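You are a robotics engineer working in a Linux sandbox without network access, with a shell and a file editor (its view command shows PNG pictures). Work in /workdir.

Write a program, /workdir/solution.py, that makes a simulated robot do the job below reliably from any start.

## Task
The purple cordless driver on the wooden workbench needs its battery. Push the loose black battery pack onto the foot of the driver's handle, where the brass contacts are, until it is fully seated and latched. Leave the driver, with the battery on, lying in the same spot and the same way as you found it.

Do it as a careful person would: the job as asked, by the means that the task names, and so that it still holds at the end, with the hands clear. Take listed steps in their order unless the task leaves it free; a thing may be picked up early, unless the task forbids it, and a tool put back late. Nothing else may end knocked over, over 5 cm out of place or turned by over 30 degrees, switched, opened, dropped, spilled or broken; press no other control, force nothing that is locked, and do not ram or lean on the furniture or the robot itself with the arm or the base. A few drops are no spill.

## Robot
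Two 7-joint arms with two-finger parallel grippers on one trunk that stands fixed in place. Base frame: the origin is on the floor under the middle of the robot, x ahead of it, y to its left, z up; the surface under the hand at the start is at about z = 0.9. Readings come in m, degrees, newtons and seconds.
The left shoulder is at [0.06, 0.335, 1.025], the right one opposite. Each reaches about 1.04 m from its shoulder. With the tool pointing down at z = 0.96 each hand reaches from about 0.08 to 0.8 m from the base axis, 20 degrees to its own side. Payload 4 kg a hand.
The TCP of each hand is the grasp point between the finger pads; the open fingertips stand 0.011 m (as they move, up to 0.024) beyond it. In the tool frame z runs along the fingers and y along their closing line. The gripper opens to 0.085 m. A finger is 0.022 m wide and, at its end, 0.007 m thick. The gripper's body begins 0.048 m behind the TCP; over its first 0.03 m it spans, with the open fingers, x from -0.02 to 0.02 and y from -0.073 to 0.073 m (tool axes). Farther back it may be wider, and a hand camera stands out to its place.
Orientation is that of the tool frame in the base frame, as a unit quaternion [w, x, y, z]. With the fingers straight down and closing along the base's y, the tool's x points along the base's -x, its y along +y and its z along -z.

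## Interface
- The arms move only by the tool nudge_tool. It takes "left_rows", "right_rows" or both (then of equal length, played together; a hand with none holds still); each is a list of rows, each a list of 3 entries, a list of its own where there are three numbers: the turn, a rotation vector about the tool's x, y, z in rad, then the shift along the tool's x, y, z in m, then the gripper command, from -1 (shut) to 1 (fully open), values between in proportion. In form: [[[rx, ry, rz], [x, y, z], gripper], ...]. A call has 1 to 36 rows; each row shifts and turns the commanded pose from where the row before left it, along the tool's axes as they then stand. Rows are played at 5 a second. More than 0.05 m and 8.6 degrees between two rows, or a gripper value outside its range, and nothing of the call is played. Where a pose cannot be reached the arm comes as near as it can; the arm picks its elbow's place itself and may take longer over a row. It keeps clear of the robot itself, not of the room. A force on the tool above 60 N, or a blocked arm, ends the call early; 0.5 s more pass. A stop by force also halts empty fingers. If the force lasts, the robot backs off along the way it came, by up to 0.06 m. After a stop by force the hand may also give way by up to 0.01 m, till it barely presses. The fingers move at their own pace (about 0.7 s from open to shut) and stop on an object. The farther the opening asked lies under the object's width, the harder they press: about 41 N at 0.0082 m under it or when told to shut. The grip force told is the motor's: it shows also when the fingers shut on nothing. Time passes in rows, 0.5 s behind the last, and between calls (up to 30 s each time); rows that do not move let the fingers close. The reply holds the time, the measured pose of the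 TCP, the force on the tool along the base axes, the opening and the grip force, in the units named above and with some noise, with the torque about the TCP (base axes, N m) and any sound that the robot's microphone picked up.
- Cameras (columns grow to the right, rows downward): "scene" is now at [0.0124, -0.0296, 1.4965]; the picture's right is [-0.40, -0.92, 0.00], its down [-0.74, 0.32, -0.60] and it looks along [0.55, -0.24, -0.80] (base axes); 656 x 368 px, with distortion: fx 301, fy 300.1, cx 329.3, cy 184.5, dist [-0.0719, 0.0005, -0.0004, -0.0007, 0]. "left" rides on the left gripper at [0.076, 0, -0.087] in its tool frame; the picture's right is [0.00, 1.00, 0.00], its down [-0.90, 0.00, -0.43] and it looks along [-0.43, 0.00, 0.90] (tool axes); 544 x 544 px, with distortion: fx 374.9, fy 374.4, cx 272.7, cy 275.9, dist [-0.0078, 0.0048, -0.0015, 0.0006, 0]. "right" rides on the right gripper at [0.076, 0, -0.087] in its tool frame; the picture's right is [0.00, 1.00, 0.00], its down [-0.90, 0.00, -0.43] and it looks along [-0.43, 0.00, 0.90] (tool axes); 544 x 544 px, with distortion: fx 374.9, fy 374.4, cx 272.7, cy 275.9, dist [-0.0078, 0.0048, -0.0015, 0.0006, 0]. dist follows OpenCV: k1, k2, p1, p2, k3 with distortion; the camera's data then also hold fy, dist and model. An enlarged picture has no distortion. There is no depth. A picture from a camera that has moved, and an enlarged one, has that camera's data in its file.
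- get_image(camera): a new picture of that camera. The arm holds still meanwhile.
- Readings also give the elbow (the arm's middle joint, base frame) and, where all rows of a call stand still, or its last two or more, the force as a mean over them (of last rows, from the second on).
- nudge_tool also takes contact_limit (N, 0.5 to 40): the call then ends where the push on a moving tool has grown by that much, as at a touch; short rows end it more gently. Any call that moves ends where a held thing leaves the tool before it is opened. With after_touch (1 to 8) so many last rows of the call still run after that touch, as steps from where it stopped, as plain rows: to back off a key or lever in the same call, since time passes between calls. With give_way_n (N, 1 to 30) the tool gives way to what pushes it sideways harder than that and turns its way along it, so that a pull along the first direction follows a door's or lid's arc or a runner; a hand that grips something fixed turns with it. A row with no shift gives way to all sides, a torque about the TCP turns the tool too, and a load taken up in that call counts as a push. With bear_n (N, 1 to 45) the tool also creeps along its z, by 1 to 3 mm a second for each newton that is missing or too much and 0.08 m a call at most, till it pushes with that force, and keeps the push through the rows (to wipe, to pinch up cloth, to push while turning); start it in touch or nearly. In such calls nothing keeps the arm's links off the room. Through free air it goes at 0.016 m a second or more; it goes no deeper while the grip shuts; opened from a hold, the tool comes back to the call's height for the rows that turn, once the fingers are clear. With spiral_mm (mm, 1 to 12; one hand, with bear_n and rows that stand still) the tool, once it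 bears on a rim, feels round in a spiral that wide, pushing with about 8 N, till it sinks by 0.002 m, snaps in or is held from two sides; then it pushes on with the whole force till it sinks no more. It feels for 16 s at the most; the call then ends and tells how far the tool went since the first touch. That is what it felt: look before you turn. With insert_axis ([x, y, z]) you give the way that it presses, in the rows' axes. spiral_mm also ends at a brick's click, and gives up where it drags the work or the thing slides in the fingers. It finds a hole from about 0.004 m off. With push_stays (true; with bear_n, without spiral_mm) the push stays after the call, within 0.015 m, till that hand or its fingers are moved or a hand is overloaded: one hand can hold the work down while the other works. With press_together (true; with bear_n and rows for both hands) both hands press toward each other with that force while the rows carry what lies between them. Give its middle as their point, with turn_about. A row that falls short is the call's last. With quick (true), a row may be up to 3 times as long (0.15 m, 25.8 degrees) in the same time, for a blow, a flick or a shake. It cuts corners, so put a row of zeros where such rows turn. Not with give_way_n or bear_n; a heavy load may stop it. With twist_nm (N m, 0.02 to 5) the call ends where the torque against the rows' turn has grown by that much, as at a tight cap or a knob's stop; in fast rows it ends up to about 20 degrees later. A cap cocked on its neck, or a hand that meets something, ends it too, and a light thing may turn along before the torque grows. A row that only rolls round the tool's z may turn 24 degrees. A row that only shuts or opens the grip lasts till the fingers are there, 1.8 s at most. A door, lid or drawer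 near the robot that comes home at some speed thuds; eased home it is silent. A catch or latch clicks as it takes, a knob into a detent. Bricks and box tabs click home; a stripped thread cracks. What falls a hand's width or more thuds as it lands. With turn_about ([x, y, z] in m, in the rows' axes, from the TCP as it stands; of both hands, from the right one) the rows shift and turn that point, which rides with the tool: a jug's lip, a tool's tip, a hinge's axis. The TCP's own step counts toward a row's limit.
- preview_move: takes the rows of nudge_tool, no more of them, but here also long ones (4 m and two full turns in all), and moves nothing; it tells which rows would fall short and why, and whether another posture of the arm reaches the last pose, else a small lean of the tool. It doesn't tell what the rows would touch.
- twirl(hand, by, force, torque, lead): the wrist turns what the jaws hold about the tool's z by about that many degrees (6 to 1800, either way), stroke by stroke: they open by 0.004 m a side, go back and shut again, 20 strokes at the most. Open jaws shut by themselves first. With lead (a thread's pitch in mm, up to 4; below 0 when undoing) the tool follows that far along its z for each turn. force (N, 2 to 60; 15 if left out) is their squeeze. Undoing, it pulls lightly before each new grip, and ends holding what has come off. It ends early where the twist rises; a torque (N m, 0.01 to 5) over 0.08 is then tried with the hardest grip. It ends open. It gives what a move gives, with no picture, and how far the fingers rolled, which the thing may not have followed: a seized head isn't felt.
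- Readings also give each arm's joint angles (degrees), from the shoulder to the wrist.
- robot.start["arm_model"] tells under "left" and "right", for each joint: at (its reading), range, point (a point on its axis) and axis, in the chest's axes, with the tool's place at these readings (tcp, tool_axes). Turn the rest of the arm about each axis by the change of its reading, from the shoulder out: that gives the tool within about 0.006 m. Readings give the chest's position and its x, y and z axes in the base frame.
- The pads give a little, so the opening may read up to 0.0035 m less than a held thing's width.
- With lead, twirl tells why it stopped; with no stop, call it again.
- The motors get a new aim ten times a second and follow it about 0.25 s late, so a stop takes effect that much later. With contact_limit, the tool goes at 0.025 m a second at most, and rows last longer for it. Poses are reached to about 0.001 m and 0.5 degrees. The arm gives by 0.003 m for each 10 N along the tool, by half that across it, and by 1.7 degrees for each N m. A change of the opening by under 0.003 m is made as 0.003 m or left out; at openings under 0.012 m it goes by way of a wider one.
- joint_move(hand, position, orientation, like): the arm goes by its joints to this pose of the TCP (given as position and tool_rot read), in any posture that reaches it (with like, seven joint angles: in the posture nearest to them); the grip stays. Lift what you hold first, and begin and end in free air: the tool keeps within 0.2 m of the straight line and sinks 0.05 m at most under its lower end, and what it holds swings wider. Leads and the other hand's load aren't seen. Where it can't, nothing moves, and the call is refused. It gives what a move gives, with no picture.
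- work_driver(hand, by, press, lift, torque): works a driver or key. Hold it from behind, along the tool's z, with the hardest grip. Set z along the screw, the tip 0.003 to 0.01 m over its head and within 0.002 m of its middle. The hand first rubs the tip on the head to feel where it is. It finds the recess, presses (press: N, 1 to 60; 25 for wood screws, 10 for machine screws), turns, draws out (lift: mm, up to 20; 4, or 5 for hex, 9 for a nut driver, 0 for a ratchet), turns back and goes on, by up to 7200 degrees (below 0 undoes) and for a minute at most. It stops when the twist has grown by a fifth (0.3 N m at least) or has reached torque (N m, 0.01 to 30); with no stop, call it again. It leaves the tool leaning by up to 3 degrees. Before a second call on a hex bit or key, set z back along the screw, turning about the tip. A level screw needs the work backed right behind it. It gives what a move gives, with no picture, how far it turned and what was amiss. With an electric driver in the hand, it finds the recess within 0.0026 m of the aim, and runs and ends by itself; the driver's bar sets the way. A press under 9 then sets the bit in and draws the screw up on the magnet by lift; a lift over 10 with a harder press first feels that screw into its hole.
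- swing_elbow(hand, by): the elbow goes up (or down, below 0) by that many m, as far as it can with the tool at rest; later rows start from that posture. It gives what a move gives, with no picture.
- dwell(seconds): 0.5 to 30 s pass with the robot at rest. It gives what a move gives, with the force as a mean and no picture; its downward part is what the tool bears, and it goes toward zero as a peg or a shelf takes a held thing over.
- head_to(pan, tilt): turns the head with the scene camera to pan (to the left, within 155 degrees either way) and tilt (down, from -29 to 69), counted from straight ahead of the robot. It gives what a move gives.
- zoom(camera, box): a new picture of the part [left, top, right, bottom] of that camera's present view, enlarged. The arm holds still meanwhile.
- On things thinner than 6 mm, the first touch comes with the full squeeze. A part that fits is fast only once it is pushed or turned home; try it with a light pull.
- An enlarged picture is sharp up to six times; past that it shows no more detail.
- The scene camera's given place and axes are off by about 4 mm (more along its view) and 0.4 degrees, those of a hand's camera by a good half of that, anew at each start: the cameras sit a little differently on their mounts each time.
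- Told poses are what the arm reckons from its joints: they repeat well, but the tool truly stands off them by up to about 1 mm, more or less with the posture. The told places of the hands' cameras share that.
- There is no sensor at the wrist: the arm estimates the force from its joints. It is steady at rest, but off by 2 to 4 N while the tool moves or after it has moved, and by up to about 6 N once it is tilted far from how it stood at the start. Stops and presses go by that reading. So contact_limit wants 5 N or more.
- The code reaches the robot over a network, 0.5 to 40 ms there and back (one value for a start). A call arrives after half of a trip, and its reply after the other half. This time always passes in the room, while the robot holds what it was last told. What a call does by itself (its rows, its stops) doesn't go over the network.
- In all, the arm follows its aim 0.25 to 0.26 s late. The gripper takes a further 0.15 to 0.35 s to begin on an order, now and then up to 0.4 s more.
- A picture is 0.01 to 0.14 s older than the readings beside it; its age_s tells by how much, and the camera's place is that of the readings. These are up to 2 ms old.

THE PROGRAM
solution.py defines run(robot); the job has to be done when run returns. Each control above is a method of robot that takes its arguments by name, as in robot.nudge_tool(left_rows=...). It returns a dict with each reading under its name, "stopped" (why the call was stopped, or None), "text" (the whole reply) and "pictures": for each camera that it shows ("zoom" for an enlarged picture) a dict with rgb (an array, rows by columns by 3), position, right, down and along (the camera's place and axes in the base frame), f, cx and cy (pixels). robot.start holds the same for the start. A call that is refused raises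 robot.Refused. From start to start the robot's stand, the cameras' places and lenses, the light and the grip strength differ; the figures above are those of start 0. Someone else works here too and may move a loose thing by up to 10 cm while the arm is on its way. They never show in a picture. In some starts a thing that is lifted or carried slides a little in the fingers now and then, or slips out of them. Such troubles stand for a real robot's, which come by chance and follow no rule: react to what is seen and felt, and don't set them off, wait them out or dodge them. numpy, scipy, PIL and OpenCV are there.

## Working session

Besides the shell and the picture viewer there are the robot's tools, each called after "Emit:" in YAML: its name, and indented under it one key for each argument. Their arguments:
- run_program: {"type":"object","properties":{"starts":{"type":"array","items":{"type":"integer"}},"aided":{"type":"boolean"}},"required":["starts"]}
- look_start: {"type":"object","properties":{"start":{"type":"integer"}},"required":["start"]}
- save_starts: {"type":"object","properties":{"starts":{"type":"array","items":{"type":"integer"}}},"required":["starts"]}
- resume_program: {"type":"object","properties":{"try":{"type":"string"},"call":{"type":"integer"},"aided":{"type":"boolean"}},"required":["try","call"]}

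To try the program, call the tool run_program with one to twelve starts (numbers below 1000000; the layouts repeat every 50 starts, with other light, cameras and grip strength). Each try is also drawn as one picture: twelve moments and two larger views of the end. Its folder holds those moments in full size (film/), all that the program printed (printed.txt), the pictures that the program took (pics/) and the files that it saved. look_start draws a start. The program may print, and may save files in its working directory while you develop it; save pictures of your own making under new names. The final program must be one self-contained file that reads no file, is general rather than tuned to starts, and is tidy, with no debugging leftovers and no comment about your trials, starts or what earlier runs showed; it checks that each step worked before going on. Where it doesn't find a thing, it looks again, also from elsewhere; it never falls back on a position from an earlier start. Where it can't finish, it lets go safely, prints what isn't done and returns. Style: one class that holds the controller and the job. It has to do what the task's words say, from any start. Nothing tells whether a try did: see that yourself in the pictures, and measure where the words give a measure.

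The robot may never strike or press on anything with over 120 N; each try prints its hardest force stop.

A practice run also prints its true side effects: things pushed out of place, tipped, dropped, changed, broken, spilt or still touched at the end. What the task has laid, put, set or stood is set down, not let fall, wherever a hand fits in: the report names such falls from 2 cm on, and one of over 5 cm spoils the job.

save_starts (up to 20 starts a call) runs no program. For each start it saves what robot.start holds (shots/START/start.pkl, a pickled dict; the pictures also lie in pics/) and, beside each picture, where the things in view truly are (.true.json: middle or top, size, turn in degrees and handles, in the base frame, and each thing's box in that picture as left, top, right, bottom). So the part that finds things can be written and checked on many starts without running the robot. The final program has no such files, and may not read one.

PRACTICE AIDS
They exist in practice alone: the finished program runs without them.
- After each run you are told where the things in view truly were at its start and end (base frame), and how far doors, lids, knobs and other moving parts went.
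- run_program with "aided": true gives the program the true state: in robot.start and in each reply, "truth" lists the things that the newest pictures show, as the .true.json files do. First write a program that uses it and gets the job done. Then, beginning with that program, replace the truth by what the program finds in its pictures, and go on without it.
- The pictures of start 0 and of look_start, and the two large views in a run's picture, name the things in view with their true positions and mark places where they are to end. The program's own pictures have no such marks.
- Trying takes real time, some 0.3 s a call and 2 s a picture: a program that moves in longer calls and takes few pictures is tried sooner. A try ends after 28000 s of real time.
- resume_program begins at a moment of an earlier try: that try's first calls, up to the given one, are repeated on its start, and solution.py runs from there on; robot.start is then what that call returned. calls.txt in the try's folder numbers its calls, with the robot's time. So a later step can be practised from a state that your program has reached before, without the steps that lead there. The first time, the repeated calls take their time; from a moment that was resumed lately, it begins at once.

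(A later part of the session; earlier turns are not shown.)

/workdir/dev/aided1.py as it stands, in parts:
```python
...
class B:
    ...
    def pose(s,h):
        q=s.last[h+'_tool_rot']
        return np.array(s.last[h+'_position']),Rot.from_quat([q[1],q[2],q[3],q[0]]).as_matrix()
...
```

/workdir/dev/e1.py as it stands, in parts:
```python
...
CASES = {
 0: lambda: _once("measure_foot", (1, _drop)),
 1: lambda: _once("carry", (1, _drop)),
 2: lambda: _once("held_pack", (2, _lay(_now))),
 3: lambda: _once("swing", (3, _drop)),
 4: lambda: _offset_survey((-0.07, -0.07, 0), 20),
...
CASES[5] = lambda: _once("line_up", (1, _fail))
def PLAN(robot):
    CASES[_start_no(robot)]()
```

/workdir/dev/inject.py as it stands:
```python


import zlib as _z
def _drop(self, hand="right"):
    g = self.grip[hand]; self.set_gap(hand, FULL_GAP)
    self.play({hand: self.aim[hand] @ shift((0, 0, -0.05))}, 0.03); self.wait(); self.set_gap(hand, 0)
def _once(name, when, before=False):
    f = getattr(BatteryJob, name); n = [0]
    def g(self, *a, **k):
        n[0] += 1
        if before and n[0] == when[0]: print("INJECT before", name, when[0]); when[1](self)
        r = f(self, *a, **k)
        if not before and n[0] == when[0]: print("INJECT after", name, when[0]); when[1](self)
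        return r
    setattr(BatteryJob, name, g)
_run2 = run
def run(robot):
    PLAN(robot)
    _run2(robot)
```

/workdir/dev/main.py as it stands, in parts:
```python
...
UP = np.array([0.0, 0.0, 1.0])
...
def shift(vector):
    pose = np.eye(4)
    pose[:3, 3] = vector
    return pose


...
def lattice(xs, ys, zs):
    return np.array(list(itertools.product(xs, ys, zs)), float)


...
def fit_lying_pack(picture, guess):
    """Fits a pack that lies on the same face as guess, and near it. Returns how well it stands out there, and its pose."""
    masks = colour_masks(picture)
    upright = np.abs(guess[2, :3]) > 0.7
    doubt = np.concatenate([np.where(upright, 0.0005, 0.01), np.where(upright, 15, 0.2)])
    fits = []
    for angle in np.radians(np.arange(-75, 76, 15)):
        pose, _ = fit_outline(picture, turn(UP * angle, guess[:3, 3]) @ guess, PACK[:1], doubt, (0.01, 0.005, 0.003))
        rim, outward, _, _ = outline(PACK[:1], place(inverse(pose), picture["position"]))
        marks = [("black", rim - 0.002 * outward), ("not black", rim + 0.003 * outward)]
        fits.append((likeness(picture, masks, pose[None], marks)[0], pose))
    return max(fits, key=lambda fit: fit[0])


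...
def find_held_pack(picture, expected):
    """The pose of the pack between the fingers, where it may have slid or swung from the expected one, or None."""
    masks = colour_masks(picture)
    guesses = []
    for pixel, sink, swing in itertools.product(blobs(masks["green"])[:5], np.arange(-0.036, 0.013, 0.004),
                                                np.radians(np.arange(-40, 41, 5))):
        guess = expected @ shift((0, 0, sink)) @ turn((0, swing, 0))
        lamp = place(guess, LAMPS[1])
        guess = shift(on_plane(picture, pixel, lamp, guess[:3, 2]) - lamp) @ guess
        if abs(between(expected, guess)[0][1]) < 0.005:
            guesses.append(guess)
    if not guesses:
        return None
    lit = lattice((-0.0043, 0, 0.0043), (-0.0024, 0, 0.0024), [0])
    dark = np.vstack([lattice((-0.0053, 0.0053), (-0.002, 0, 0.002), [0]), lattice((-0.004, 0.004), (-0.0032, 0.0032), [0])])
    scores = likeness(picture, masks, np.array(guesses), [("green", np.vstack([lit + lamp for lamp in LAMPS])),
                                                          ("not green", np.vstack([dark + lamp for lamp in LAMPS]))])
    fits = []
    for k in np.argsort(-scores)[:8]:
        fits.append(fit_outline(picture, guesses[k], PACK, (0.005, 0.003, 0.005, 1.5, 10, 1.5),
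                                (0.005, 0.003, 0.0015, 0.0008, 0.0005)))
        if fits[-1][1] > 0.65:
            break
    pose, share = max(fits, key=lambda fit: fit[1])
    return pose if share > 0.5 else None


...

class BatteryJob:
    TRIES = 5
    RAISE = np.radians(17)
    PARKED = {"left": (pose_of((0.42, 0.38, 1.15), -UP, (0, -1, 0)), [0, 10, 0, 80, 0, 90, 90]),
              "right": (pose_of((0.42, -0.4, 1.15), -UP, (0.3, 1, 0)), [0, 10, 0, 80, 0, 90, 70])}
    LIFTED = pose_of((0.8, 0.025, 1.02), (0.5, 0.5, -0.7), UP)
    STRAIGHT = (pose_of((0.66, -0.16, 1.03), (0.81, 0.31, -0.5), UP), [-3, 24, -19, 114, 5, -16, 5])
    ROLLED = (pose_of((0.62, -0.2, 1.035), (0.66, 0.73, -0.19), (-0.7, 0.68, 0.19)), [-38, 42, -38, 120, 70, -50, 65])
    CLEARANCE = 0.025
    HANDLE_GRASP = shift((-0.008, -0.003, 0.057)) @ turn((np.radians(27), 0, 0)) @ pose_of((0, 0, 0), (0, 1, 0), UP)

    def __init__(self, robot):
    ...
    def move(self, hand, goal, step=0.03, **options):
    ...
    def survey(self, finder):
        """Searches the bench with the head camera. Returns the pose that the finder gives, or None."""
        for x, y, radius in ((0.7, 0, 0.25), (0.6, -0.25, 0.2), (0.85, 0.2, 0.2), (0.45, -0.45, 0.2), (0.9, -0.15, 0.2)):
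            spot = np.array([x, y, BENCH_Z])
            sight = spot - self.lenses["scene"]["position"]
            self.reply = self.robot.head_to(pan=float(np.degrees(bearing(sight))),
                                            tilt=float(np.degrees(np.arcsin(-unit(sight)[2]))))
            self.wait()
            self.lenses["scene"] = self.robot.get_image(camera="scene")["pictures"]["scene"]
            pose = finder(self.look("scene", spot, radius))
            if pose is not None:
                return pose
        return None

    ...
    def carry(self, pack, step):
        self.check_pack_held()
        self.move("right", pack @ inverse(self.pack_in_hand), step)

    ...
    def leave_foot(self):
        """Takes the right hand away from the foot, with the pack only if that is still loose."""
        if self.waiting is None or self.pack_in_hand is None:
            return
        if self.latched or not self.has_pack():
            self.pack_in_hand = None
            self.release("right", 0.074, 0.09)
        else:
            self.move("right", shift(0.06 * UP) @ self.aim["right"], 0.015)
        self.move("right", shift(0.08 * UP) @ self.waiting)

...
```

Emit:
run_program:
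  starts: [0,1,2,4,5]
  aided: true

```text
start 0: the program ran to its end; ended at 106 s after 75 calls; force stops 0; side effects: none; picture: runs/040_start0/film.png
truly, at the start (base frame, m): cordless driver middle [0.592, -0.079, 0.928], turned -135.0 degrees; weathered deck board middle [0.339, -0.368, 0.911], turned -137.0 degrees; paint brush middle [0.46, -0.403, 0.908], turned 49.0 degrees; driver trigger middle [0.626, -0.059, 0.928], slid to -0.0 (shut 0.0, open 0.007)
truly, at the end (base frame, m): cordless driver middle [0.593, -0.082, 0.929], turned -135.0 degrees; battery pack middle [0.559, 0.036, 0.93], turned 45.0 degrees; driver trigger middle [0.627, -0.061, 0.929], slid to -0.0 (shut 0.0, open 0.007); direction switch middle [0.701, -0.109, 0.933], turned to 0.1 degrees (shut 0.0, open 56.0); paint brush middle [0.46, -0.403, 0.908], turned 49.0 degrees; heat gun middle [0.772, -0.414, 0.935], turned 35.0 degrees; weathered deck board middle [0.339, -0.368, 0.911], turned -137.0 degrees; scaled hose barb middle [0.884, -0.007, 0.922], turned 45.0 degrees; heat gun cord middle [0.842, -0.326, 0.91]; ultrasonic bath power button middle [0.917, -0.174, 0.926], slid to -0.0 (shut 0.0, open 0.002); scaled return nozzle middle [0.955, 0.064, 0.914], turned 45.0 degrees; ultrasonic bath timer knob middle [0.956, -0.127, 0.932], turned to 0.0 degrees (shut 0.0, open 270.0)
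truly, parts that move: driver trigger slides from 0 (shut) to 7 (open) mm: -0 at the start, -0 to -0 on the way, -0 at the end; print key slides from 0 (shut) to 4 (open) mm: -0 at the start, -0 to -0 on the way, -0 at the end; word dial turns from 0 (shut) to 140 (open) degrees: 0 at the start, 0 to 0 on the way, 0 at the end; heat gun switch turns from 0 (shut) to 56 (open) degrees: -0 at the start, -0 to -0 on the way, -0 at the end; direction switch turns from 0 (shut) to 56 (open) degrees: 0 at the start, 0 to 0.1 on the way, 0.1 at the end; ultrasonic bath timer knob turns from 0 (shut) to 270 (open) degrees: 0 at the start, 0 to 0 on the way, 0 at the end; ultrasonic bath power button slides from 0 (shut) to 2 (open) mm: -0 at the start, -0 to -0 on the way, -0 at the end; returns drawer slides from 0 (shut) to 115 (open) mm: 0 at the start, 0 to 0 on the way, 0 at the end
INJECT driver offset (0.07, 0.07, 0)
PRESS snap [21.1, 24.4]
Done: the pack is latched and the driver lies as it was found.

start 1: the program ran to its end; ended at 124 s after 100 calls; force stops 0; side effects: none; picture: runs/040_start1/film.png
truly, at the start (base frame, m): cordless driver middle [0.663, -0.08, 0.928], turned -135.0 degrees; weathered deck board middle [0.41, -0.368, 0.911], turned -137.0 degrees; paint brush middle [0.53, -0.403, 0.908], turned 49.0 degrees; driver trigger middle [0.697, -0.059, 0.928], slid to -0.0 (shut 0.0, open 0.007)
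truly, at the end (base frame, m): cordless driver middle [0.663, -0.081, 0.929], turned -135.0 degrees; driver trigger middle [0.697, -0.06, 0.929], slid to -0.0 (shut 0.0, open 0.007); direction switch middle [0.772, -0.108, 0.933], turned to 0.1 degrees (shut 0.0, open 56.0); paint brush middle [0.53, -0.403, 0.908], turned 49.0 degrees; heat gun middle [0.842, -0.415, 0.935], turned 35.0 degrees; battery pack middle [0.63, 0.037, 0.931], turned 45.0 degrees; weathered deck board middle [0.41, -0.368, 0.911], turned -137.0 degrees; heat gun cord middle [0.913, -0.326, 0.91]; ultrasonic bath power button middle [0.988, -0.174, 0.926], slid to -0.0 (shut 0.0, open 0.002); word dial middle [0.633, -0.64, 0.995], turned to 0.0 degrees (shut 0.0, open 140.0); scaled hose barb middle [0.955, -0.007, 0.922], turned 45.0 degrees; ultrasonic bath timer knob middle [1.027, -0.127, 0.932], turned to 0.0 degrees (shut 0.0, open 270.0)
truly, parts that move: driver trigger slides from 0 (shut) to 7 (open) mm: -0 at the start, -0 to -0 on the way, -0 at the end; print key slides from 0 (shut) to 4 (open) mm: -0 at the start, -0 to -0 on the way, -0 at the end; word dial turns from 0 (shut) to 140 (open) degrees: 0 at the start, 0 to 0 on the way, 0 at the end; heat gun switch turns from 0 (shut) to 56 (open) degrees: -0 at the start, -0 to -0 on the way, -0 at the end; vice jaw slides from 0 (shut) to 80 (open) mm: -0 at the start, -0 to -0 on the way, -0 at the end; direction switch turns from 0 (shut) to 56 (open) degrees: 0 at the start, 0 to 0.1 on the way, 0.1 at the end; ultrasonic bath timer knob turns from 0 (shut) to 270 (open) degrees: 0 at the start, 0 to 0 on the way, 0 at the end; ultrasonic bath power button slides from 0 (shut) to 2 (open) mm: -0 at the start, -0 to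 -0 on the way, -0 at the end
INJECT not seated
PRESS snap [17.5, 21.6]
Done: the pack is latched and the driver lies as it was found.

start 2: the program ran to its end; ended at 112 s after 77 calls; force stops 0; side effects: none; picture: runs/040_start2/film.png
truly, at the start (base frame, m): cordless driver middle [0.663, -0.15, 0.928], turned -135.0 degrees; weathered deck board middle [0.41, -0.438, 0.911], turned -137.0 degrees; paint brush middle [0.53, -0.474, 0.908], turned 49.0 degrees; driver trigger middle [0.697, -0.13, 0.928], slid to -0.0 (shut 0.0, open 0.007); direction switch middle [0.771, -0.178, 0.934], turned to 0.0 degrees (shut 0.0, open 56.0)
truly, at the end (base frame, m): cordless driver middle [0.665, -0.15, 0.929], turned -135.0 degrees; battery pack middle [0.63, -0.033, 0.93], turned 45.0 degrees; driver trigger middle [0.698, -0.13, 0.929], slid to -0.0 (shut 0.0, open 0.007); direction switch middle [0.773, -0.177, 0.933], turned to 0.1 degrees (shut 0.0, open 56.0); paint brush middle [0.53, -0.474, 0.908], turned 49.0 degrees; weathered deck board middle [0.41, -0.438, 0.911], turned -137.0 degrees; scaled hose barb middle [0.955, -0.078, 0.922], turned 45.0 degrees; heat gun middle [0.842, -0.485, 0.935], turned 35.0 degrees; heat gun cord middle [0.913, -0.397, 0.91]; scaled return nozzle middle [1.025, -0.007, 0.914], turned 45.0 degrees; ultrasonic bath power button middle [0.988, -0.245, 0.926], slid to -0.0 (shut 0.0, open 0.002); ultrasonic bath timer knob middle [1.027, -0.198, 0.932], turned to 0.0 degrees (shut 0.0, open 270.0)
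truly, parts that move: driver trigger slides from 0 (shut) to 7 (open) mm: -0 at the start, -0 to -0 on the way, -0 at the end; direction switch turns from 0 (shut) to 56 (open) degrees: 0 at the start, 0 to 0.1 on the way, 0.1 at the end; word dial turns from 0 (shut) to 140 (open) degrees: 0 at the start, 0 to 0 on the way, 0 at the end; print key slides from 0 (shut) to 4 (open) mm: -0 at the start, -0 to -0 on the way, -0 at the end; heat gun switch turns from 0 (shut) to 56 (open) degrees: -0 at the start, -0 to -0 on the way, -0 at the end; ultrasonic bath timer knob turns from 0 (shut) to 270 (open) degrees: 0 at the start, 0 to 0 on the way, 0 at the end; ultrasonic bath power button slides from 0 (shut) to 2 (open) mm: -0 at the start, -0 to -0 on the way, -0 at the end
INJECT driver offset (-0.07, 0.07, 0)
PRESS snap [26.9, 29.2]
Done: the pack is latched and the driver lies as it was found.

start 4: the program ran to its end; ended at 142 s after 102 calls; force stops 0; side effects: none; picture: runs/040_start4/film.png
truly, at the start (base frame, m): cordless driver middle [0.627, -0.115, 0.928], turned -135.0 degrees; weathered deck board middle [0.375, -0.403, 0.911], turned -137.0 degrees; driver trigger middle [0.661, -0.094, 0.928], slid to -0.0 (shut 0.0, open 0.007); paint brush middle [0.495, -0.439, 0.908], turned 49.0 degrees; direction switch middle [0.736, -0.142, 0.934], turned to 0.0 degrees (shut 0.0, open 56.0)
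truly, at the end (base frame, m): cordless driver middle [0.627, -0.117, 0.929], turned -135.0 degrees; battery pack middle [0.593, 0.001, 0.931], turned 45.0 degrees; driver trigger middle [0.661, -0.096, 0.929], slid to -0.0 (shut 0.0, open 0.007); direction switch middle [0.736, -0.144, 0.933], turned to 0.1 degrees (shut 0.0, open 56.0); paint brush middle [0.495, -0.439, 0.908], turned 49.0 degrees; heat gun middle [0.807, -0.45, 0.935], turned 35.0 degrees; weathered deck board middle [0.375, -0.403, 0.911], turned -137.0 degrees; scaled hose barb middle [0.919, -0.043, 0.922], turned 45.0 degrees; heat gun cord middle [0.877, -0.362, 0.91]; ultrasonic bath power button middle [0.953, -0.21, 0.926], slid to -0.0 (shut 0.0, open 0.002); scaled return nozzle middle [0.99, 0.028, 0.914], turned 45.0 degrees; ultrasonic bath timer knob middle [0.991, -0.162, 0.932], turned to 0.0 degrees (shut 0.0, open 270.0)
truly, parts that move: driver trigger slides from 0 (shut) to 7 (open) mm: -0 at the start, -0 to -0 on the way, -0 at the end; direction switch turns from 0 (shut) to 56 (open) degrees: 0 at the start, 0 to 0.1 on the way, 0.1 at the end; print key slides from 0 (shut) to 4 (open) mm: -0 at the start, -0 to -0 on the way, -0 at the end; word dial turns from 0 (shut) to 140 (open) degrees: 0 at the start, 0 to 0 on the way, 0 at the end; heat gun switch turns from 0 (shut) to 56 (open) degrees: -0 at the start, -0 to -0 on the way, -0 at the end; ultrasonic bath timer knob turns from 0 (shut) to 270 (open) degrees: 0 at the start, 0 to 0 on the way, 0 at the end; ultrasonic bath power button slides from 0 (shut) to 2 (open) mm: -0 at the start, -0 to -0 on the way, -0 at the end
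INJECT after lift_pack 1
Letting go, because injected
SLID [ 3.4  1.9 -1. ] [-0.4  0.1  0.1]
PRESS snap [18.3, 19.0]
Done: the pack is latched and the driver lies as it was found.

start 5: the program ran to its end; ended at 222 s after 153 calls; force stops 0; side effects: none; picture: runs/040_start5/film.png
truly, at the start (base frame, m): cordless driver middle [0.592, -0.08, 0.928], turned -135.0 degrees; driver trigger middle [0.626, -0.059, 0.928], slid to -0.0 (shut 0.0, open 0.007); weathered deck board middle [0.339, -0.368, 0.911], turned -137.0 degrees; paint brush middle [0.46, -0.403, 0.908], turned 49.0 degrees; direction switch middle [0.701, -0.107, 0.934], turned to 0.0 degrees (shut 0.0, open 56.0); battery pack middle [0.813, 0.106, 0.921], turned 45.0 degrees
truly, at the end (base frame, m): cordless driver middle [0.593, -0.079, 0.929], turned -135.0 degrees; battery pack middle [0.56, 0.039, 0.93], turned 45.0 degrees; driver trigger middle [0.627, -0.059, 0.929], slid to -0.0 (shut 0.0, open 0.007); direction switch middle [0.701, -0.107, 0.933], turned to 0.1 degrees (shut 0.0, open 56.0); paint brush middle [0.46, -0.403, 0.908], turned 49.0 degrees; heat gun middle [0.771, -0.415, 0.935], turned 35.0 degrees; weathered deck board middle [0.339, -0.368, 0.911], turned -137.0 degrees; scaled hose barb middle [0.884, -0.007, 0.922], turned 45.0 degrees; heat gun cord middle [0.842, -0.326, 0.91]; ultrasonic bath power button middle [0.917, -0.174, 0.926], slid to -0.0 (shut 0.0, open 0.002); scaled return nozzle middle [0.955, 0.063, 0.914], turned 45.0 degrees; ultrasonic bath timer knob middle [0.956, -0.127, 0.932], turned to 0.0 degrees (shut 0.0, open 270.0)
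truly, parts that move: driver trigger slides from 0 (shut) to 7 (open) mm: -0 at the start, -0 to -0 on the way, -0 at the end; direction switch turns from 0 (shut) to 56 (open) degrees: 0 at the start, 0 to 0.1 on the way, 0.1 at the end; print key slides from 0 (shut) to 4 (open) mm: -0 at the start, -0 to -0 on the way, -0 at the end; word dial turns from 0 (shut) to 140 (open) degrees: 0 at the start, 0 to 0 on the way, 0 at the end; heat gun switch turns from 0 (shut) to 56 (open) degrees: -0 at the start, -0 to -0 on the way, -0 at the end; ultrasonic bath timer knob turns from 0 (shut) to 270 (open) degrees: 0 at the start, 0 to 0 on the way, 0 at the end; ultrasonic bath power button slides from 0 (shut) to 2 (open) mm: -0 at the start, -0 to -0 on the way, -0 at the end; odd bits drawer slides from 0 (shut) to 115 (open) mm: 0 at the start, 0 to 0 on the way, 0 at the end
SLID [  0.5  -0.6 -15.3] [-0.7  8.4  0.1]
INJECT after line_up 1
Letting go, because injected
While letting go: the right hand fell short of its goal
While letting go: the right hand fell short of its goal
Letting go, because it found no way there; nothing moved
SLID [-0.5 -0.3 -4.1] [-0.4  3.7  0.1]
PRESS snap [25.0, 27.3]
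Done: the pack is latched and the driver lies as it was found.
```

```bash
cd /workdir; grep -v "fit \|      F " runs/040_start5/log.txt | awk '/find_foot/{f=1} f' | grep "^#\|zoom scene" | sed -n '4,26p' | cut -c1-140
```

```text
#54 77.5 r [0.5385, -0.0629, 1.0156] g60.0 F[0, 6, -14] q[-32, 43, -44, 123, 74, -44, 66]  
#59 85.6 l [0.6286, -0.0113, 0.9567] g40.0 F[7, -2, -4] q[30, 46, 0, 54, -3, 70, 15]  
#60 88.2 l [0.6246, -0.0046, 0.9329] g40.0 F[5, 4, -4] q[23, 37, -6, 82, -8, 37, 23]  
#61 90.8 l [0.6296, -0.0023, 0.929] g65.3 F[2, 1, -8] q[23, 38, -6, 82, -7, 37, 23]  
#62 93.4 l [0.5753, 0.0361, 1.0563] g65.5 F[0, 2, -1] q[20, 22, -7, 84, -8, 49, 23]  
#63 97.9 l [0.4203, 0.3807, 1.1502] g65.5 F[0, -1, -1] q[-10, 7, -1, 80, 0, 93, 98]  
#64 99.8 r [0.6198, -0.1983, 1.0501] g60.0 F[2, 0, -2] q[-43, 42, -40, 120, 71, -50, 64]  
#69 104.6 l [0.4204, 0.3803, 1.1501] g65.5 F[0, -1, -1] q[-10, 7, -1, 80, 0, 93, 98]  
#71 105.4 l [0.4204, 0.3803, 1.1501] g65.5 F[0, -2, -1] q[-10, 7, -1, 80, 0, 93, 98]  
#72 109.6 r [0.4959, -0.1365, 1.0126] g60.0 F[2, 0, -1] q[-55, 27, -76, 130, 36, -4, -1]  
#73 110.7 r [0.4971, -0.138, 0.9625] g60.0 F[0, 1, -2] q[-39, 27, -55, 135, 33, -18, 5]  
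#74 112.1 r [0.4974, -0.137, 0.9545] g60.0 F[1, 2, -1] q[-36, 28, -52, 136, 32, -20, 7] stopped in row 4 (right hand): the force on the tool
#75 113.2 r [0.4965, -0.1377, 0.9546] g74.4 F[1, 2, 1] q[-36, 28, -52, 136, 32, -20, 7]  
#76 115.2 r [0.4395, -0.1944, 1.0148] g74.4 F[1, 0, 2] q[-80, 33, -96, 138, 45, 1, -3]  
#77 115.9 l [0.4202, 0.3803, 1.1501] g65.5 F[-1, 0, -3] q[-10, 7, -1, 80, 0, 93, 98]  
#78 122.5 r [0.4201, -0.4, 1.15] g74.4 F[-1, 1, 1] q[-14, 7, -3, 80, 0, 93, 84]  
  #82 zoom scene [('cor', [0.599, -0.071, 0.928], -136.0, 90), ('bat', [0.533, -0.101, 0.921], 45.0, 0)]
  #86 zoom scene [('cor', [0.599, -0.071, 0.928], -136.0, 90), ('bat', [0.533, -0.101, 0.921], 45.0, 0)]
#87 128.0 r [0.4201, -0.4, 1.15] g85.2 F[-1, 1, 1] q[-14, 7, -3, 80, 0, 93, 84]  
#88 130.4 r [0.4525, -0.1858, 1.0367] g85.2 F[0, 0, 0] q[-10, -2, -7, 128, -62, 37, 94]  
#91 135.3 r [0.486, -0.1459, 0.9741] g85.2 F[1, 1, 2] q[-5, 11, -13, 130, -87, 24, 117]  
#94 137.2 r [0.4863, -0.1461, 0.9754] g85.2 F[1, 2, 2] q[-5, 11, -13, 130, -86, 24, 116]  
#95 140.8 r [0.5215, -0.111, 0.9249] g85.2 F[1, 0, 2] q[4, 22, -10, 128, -114, 21, 142]  
```

```bash
cd /workdir; python - <<'EOF'
s=open('dev/main.py').read()
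def rep(a,b):
    global s
    assert s.count(a)==1,(s.count(a),a)
    s=s.replace(a,b)
rep('''            self.move("right", shift(0.06 * UP) @ self.aim["right"], 0.015)
''','''            self.carry(self.aim["right"] @ self.pack_in_hand @ shift((0, 0, 0.02)), 0.01)
            self.move("right", self.waiting, 0.02)
''')
open('dev/main.py','w').write(s)
s=open('dev/e1.py').read()
s=s.replace('''def PLAN(robot):''','''CASES[1] = lambda: _once("line_up", (1, _fail))
CASES[3] = lambda: _once("measure_foot", (1, _fail))
def PLAN(robot):''')
open('dev/e1.py','w').write(s)
EOF
cat dev/main.py dev/wrap.py dev/inject.py dev/e0.py dev/e1.py > solution.py; python -c "import ast;ast.parse(open('solution.py').read())"
```

```text
(no output)
```

Emit:
run_program:
  starts: [5,1,3]
  aided: true

```text
start 5: the program ran to its end; ended at 215 s after 143 calls; force stops 0; side effects: none; picture: runs/041_start5/film.png
truly, at the start (base frame, m): cordless driver middle [0.592, -0.08, 0.928], turned -135.0 degrees; driver trigger middle [0.626, -0.059, 0.928], slid to -0.0 (shut 0.0, open 0.007); weathered deck board middle [0.339, -0.368, 0.911], turned -137.0 degrees; paint brush middle [0.46, -0.403, 0.908], turned 49.0 degrees; direction switch middle [0.701, -0.107, 0.934], turned to 0.0 degrees (shut 0.0, open 56.0); battery pack middle [0.813, 0.106, 0.921], turned 45.0 degrees
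truly, at the end (base frame, m): cordless driver middle [0.593, -0.079, 0.929], turned -135.0 degrees; battery pack middle [0.56, 0.039, 0.931], turned 45.0 degrees; driver trigger middle [0.627, -0.059, 0.929], slid to -0.0 (shut 0.0, open 0.007); direction switch middle [0.701, -0.107, 0.933], turned to 0.1 degrees (shut 0.0, open 56.0); paint brush middle [0.46, -0.403, 0.908], turned 49.0 degrees; heat gun middle [0.771, -0.415, 0.935], turned 35.0 degrees; weathered deck board middle [0.339, -0.368, 0.911], turned -137.0 degrees; scaled hose barb middle [0.884, -0.007, 0.922], turned 45.0 degrees; heat gun cord middle [0.842, -0.326, 0.91]; ultrasonic bath power button middle [0.917, -0.174, 0.926], slid to -0.0 (shut 0.0, open 0.002); scaled return nozzle middle [0.955, 0.063, 0.914], turned 45.0 degrees; ultrasonic bath timer knob middle [0.956, -0.127, 0.932], turned to 0.0 degrees (shut 0.0, open 270.0)
truly, parts that move: driver trigger slides from 0 (shut) to 7 (open) mm: -0 at the start, -0 to -0 on the way, -0 at the end; direction switch turns from 0 (shut) to 56 (open) degrees: 0 at the start, 0 to 0.1 on the way, 0.1 at the end; print key slides from 0 (shut) to 4 (open) mm: -0 at the start, -0 to -0 on the way, -0 at the end; word dial turns from 0 (shut) to 140 (open) degrees: 0 at the start, 0 to 0 on the way, 0 at the end; heat gun switch turns from 0 (shut) to 56 (open) degrees: -0 at the start, -0 to -0 on the way, -0 at the end; ultrasonic bath timer knob turns from 0 (shut) to 270 (open) degrees: 0 at the start, 0 to 0 on the way, 0 at the end; ultrasonic bath power button slides from 0 (shut) to 2 (open) mm: -0 at the start, -0 to -0 on the way, -0 at the end; odd bits drawer slides from 0 (shut) to 115 (open) mm: 0 at the start, 0 to 0 on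 the way, 0 at the end
SLID [ -5.5  -0.2 -27.8] [-0.2 13.  -0.2]
INJECT after line_up 1
Letting go, because injected
SLID [-0.3  3.   2. ] [-0.4  0.3 -0.2]
PRESS snap [21.8, 25.1]
Done: the pack is latched and the driver lies as it was found.

start 1: the program ran to its end; ended at 218 s after 145 calls; force stops 0; side effects: none; picture: runs/041_start1/film.png
truly, at the start (base frame, m): cordless driver middle [0.663, -0.08, 0.928], turned -135.0 degrees; weathered deck board middle [0.41, -0.368, 0.911], turned -137.0 degrees; paint brush middle [0.53, -0.403, 0.908], turned 49.0 degrees; driver trigger middle [0.697, -0.059, 0.928], slid to -0.0 (shut 0.0, open 0.007)
truly, at the end (base frame, m): cordless driver middle [0.661, -0.079, 0.929], turned -135.0 degrees; battery pack middle [0.627, 0.039, 0.93], turned 45.0 degrees; driver trigger middle [0.695, -0.059, 0.929], slid to -0.0 (shut 0.0, open 0.007); direction switch middle [0.77, -0.106, 0.933], turned to 0.1 degrees (shut 0.0, open 56.0); paint brush middle [0.53, -0.403, 0.908], turned 49.0 degrees; heat gun middle [0.842, -0.415, 0.935], turned 35.0 degrees; weathered deck board middle [0.41, -0.368, 0.911], turned -137.0 degrees; scaled hose barb middle [0.955, -0.007, 0.922], turned 45.0 degrees; heat gun cord middle [0.913, -0.326, 0.91]; ultrasonic bath power button middle [0.988, -0.174, 0.926], slid to -0.0 (shut 0.0, open 0.002); scaled return nozzle middle [1.025, 0.063, 0.914], turned 45.0 degrees; word dial middle [0.633, -0.64, 0.995], turned to 0.0 degrees (shut 0.0, open 140.0); ultrasonic bath timer knob middle [1.027, -0.127, 0.932], turned to 0.0 degrees (shut 0.0, open 270.0)
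truly, parts that move: driver trigger slides from 0 (shut) to 7 (open) mm: -0 at the start, -0 to -0 on the way, -0 at the end; print key slides from 0 (shut) to 4 (open) mm: -0 at the start, -0 to -0 on the way, -0 at the end; word dial turns from 0 (shut) to 140 (open) degrees: 0 at the start, 0 to 0 on the way, 0 at the end; heat gun switch turns from 0 (shut) to 56 (open) degrees: -0 at the start, -0 to -0 on the way, -0 at the end; vice jaw slides from 0 (shut) to 80 (open) mm: -0 at the start, -0 to -0 on the way, -0 at the end; direction switch turns from 0 (shut) to 56 (open) degrees: 0 at the start, 0 to 0.1 on the way, 0.1 at the end; ultrasonic bath timer knob turns from 0 (shut) to 270 (open) degrees: 0 at the start, 0 to 0 on the way, 0 at the end; ultrasonic bath power button slides from 0 (shut) to 2 (open) mm: -0 at the start, -0 to -0 on the way, -0 at the end
SLID [ 0.2 -0.3 -5.4] [-0.2  4.  -0.2]
INJECT after line_up 1
Letting go, because injected
PRESS snap [23.6, 29.3]
Done: the pack is latched and the driver lies as it was found.

start 3: the program ran to its end; ended at 205 s after 134 calls; force stops 0; side effects: none; picture: runs/041_start3/film.png
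truly, at the start (base frame, m): cordless driver middle [0.592, -0.15, 0.928], turned -135.0 degrees; driver trigger middle [0.626, -0.13, 0.928], slid to -0.0 (shut 0.0, open 0.007); weathered deck board middle [0.339, -0.438, 0.911], turned -137.0 degrees; battery pack middle [0.813, 0.035, 0.921], turned 45.0 degrees; paint brush middle [0.46, -0.474, 0.908], turned 49.0 degrees; direction switch middle [0.701, -0.178, 0.934], turned to 0.0 degrees (shut 0.0, open 56.0)
truly, at the end (base frame, m): cordless driver middle [0.591, -0.151, 0.929], turned -136.0 degrees; battery pack middle [0.559, -0.033, 0.931], turned 44.0 degrees; driver trigger middle [0.625, -0.131, 0.929], slid to -0.0 (shut 0.0, open 0.007); direction switch middle [0.7, -0.18, 0.933], turned to 0.1 degrees (shut 0.0, open 56.0); paint brush middle [0.46, -0.474, 0.908], turned 49.0 degrees; weathered deck board middle [0.339, -0.438, 0.911], turned -137.0 degrees; heat gun middle [0.771, -0.485, 0.935], turned 35.0 degrees; scaled hose barb middle [0.884, -0.078, 0.922], turned 45.0 degrees; heat gun cord middle [0.842, -0.397, 0.91]; scaled return nozzle middle [0.955, -0.007, 0.914], turned 45.0 degrees; ultrasonic bath power button middle [0.917, -0.245, 0.926], slid to -0.0 (shut 0.0, open 0.002); ultrasonic bath timer knob middle [0.956, -0.198, 0.932], turned to 0.0 degrees (shut 0.0, open 270.0)
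truly, parts that move: driver trigger slides from 0 (shut) to 7 (open) mm: -0 at the start, -0 to -0 on the way, -0 at the end; direction switch turns from 0 (shut) to 56 (open) degrees: 0 at the start, 0 to 0.1 on the way, 0.1 at the end; word dial turns from 0 (shut) to 140 (open) degrees: 0 at the start, 0 to 0 on the way, 0 at the end; heat gun switch turns from 0 (shut) to 56 (open) degrees: -0 at the start, -0 to -0 on the way, -0 at the end; print key slides from 0 (shut) to 4 (open) mm: -0 at the start, -0 to -0 on the way, -0 at the end; ultrasonic bath timer knob turns from 0 (shut) to 270 (open) degrees: 0 at the start, 0 to 0 on the way, 0 at the end; ultrasonic bath power button slides from 0 (shut) to 2 (open) mm: -0 at the start, -0 to -0 on the way, -0 at the end
INJECT after measure_foot 1
Letting go, because injected
SLID [-1.6 -0.1  2.7] [-0.6  0.4  0.1]
PRESS snap [16.7, 19.0]
Done: the pack is latched and the driver lies as it was found.
```

```bash
cd /workdir; awk 'length>120{print FILENAME": "FNR": "length}' dev/main.py; python - <<'EOF'
import ast,re
s=open('/workdir/dev/main.py').read(); t=ast.parse(s)
names=[n.name for n in ast.walk(t) if isinstance(n,ast.FunctionDef)]+[x.id for n in t.body if isinstance(n,ast.Assign) for x in n.targets]
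print('unused',[n for n in names if len(re.findall(r'\b'+n+r'\b',s))<2], 'lines',s.count('\n'))
EOF
sed -n '/def mate/,$p' dev/main.py
```

```text
dev/main.py: 276: 123
dev/main.py: 339: 125
dev/main.py: 508: 121
dev/main.py: 901: 122
unused ['__init__'] lines 906
    def mate(self):
        for offset in ((0, 0), (0, 0), (0.0015, 0), (-0.0015, 0), (0, 0.0015), (0, -0.0015)):
            self.measure_foot()
            self.line_up(offset)
            axis = (self.tool("left") @ self.driver_in_hand)[:3, 2]
            self.latched = self.press(axis)
            self.check_pack_held()
            self.check_driver_held()
            self.latched = self.holds(axis)
            if self.latched:
                return
            self.move("right", shift(-0.02 * axis) @ self.aim["right"], 0.006)
            self.held_pack()
        raise Trouble("the pack did not latch")

    def leave_foot(self):
        """Takes the right hand away from the foot, with the pack only if that is still loose."""
        if self.waiting is None or self.pack_in_hand is None:
            return
        if self.latched or not self.has_pack():
            self.pack_in_hand = None
            self.release("right", 0.074, 0.09)
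        else:
            self.carry(self.aim["right"] @ self.pack_in_hand @ shift((0, 0, 0.02)), 0.01)
            self.move("right", self.waiting, 0.02)
        self.move("right", shift(0.08 * UP) @ self.waiting)

    # The job

    def work(self):
        self.park("left")
        self.park("right")
        driver = self.survey(find_driver)
        if driver is None:
            raise Trouble("the driver is not to be seen")
        if self.first_seen is None:
            self.first_seen = driver
            self.free_spot = pose_of(place(driver, (0.14, DRIVER_RADIUS, 0.055)), UP, -driver[:3, 0])
        if self.latched:
            self.take_driver(driver)
        else:
            self.fetch_pack(driver)
            self.present_foot(self.take_driver(driver))
            self.mate()
            self.leave_foot()
        self.lay_driver()
        self.check_result()

    def clear_left(self):
        if self.driver_in_hand is not None and self.gap("left") > HANDLE_WIDTH - 0.01:
            self.lay_driver()
        elif self.tool("left")[2, 3] < BENCH_Z + 0.13:
            self.release("left", 0.07, 0.12)
        self.driver_in_hand = None
        self.park("left")

    def clear_right(self):
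        if self.waiting is not None:
            self.waiting = None
            self.move("right", self.ROLLED[0])
            self.move("right", self.STRAIGHT[0])
        elif self.tool("right")[2, 3] < BENCH_Z + 0.11:
            if self.has_pack():
                self.set_pack_down()
            else:
                self.release("right", FULL_GAP, 0.1)
        if self.has_pack():
            flat = pose_of(self.free_spot[:3, 3] + 0.1 * UP, UP, self.free_spot[:3, 0])
            self.swing_upright(flat @ inverse(self.pack_in_hand))
            self.put_pack_aside(flat)
        self.pack_in_hand = None

    def let_go(self):
        """Lays down whatever the hands hold and takes them away, each as far as it can."""
        for step in (self.leave_foot, self.clear_left, self.clear_right):
            try:
                step()
            except (Trouble, self.robot.Refused) as trouble:
                print(f"While letting go: {trouble}")

    def run(self):
        for _ in range(self.TRIES):
            try:
                self.work()
                print("Done: the pack is latched and the driver lies as it was found.")
                return
            except (Trouble, self.robot.Refused) as trouble:
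                print(f"Letting go, because {trouble}")
                self.let_go()
                self.retrying = True
        print("Not done: " + ("the pack was latched, but the driver was not seen lying as it was found, with the pack on."
                              if self.latched else "the pack is not latched."))


def run(robot):
    BatteryJob(robot).run()
```

```bash
cd /workdir; python - <<'EOF'
s=open('dev/main.py').read()
def rep(a,b):
    global s
    assert s.count(a)==1,(s.count(a),a)
    s=s.replace(a,b)
rep('''    """Fits a pack that lies on the same face as guess, and near it. Returns how well it stands out there, and its pose."""''',
    '''    """Fits a pack that lies near guess, on the same face. Returns how well it stands out there, and its pose."""''')
rep('''    dark = np.vstack([lattice((-0.0053, 0.0053), (-0.002, 0, 0.002), [0]), lattice((-0.004, 0.004), (-0.0032, 0.0032), [0])])''',
    '''    dark = np.vstack([lattice((-0.0053, 0.0053), (-0.002, 0, 0.002), [0]),
                      lattice((-0.004, 0.004), (-0.0032, 0.0032), [0])])''')
rep('''        for x, y, radius in ((0.7, 0, 0.25), (0.6, -0.25, 0.2), (0.85, 0.2, 0.2), (0.45, -0.45, 0.2), (0.9, -0.15, 0.2)):''',
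    '''        for x, y, radius in self.VIEWS:''')
rep('''    RAISE = np.radians(17)
''','''    VIEWS = ((0.7, 0, 0.25), (0.6, -0.25, 0.2), (0.85, 0.2, 0.2), (0.45, -0.45, 0.2), (0.9, -0.15, 0.2))
    RAISE = np.radians(17)
''')
rep('''        print("Not done: " + ("the pack was latched, but the driver was not seen lying as it was found, with the pack on."
                              if self.latched else "the pack is not latched."))
''','''        if self.latched:
            print("Not done: the pack latched, but the driver was not seen lying as it was found, with the pack on.")
        else:
            print("Not done: the pack is not latched.")
''')
rep('''class BatteryJob:
''','''class BatteryJob:
    """Controls both arms and does the job; after a step that failed it lays everything down and begins anew."""

''')
open('dev/main.py','w').write(s)
EOF
awk 'length>120{print FNR}' dev/main.py; cp dev/main.py dev/main_v5.py; cat dev/main.py dev/wrap.py > solution.py; python -c "import ast;ast.parse(open('solution.py').read())"
```

```text
(no output)
```

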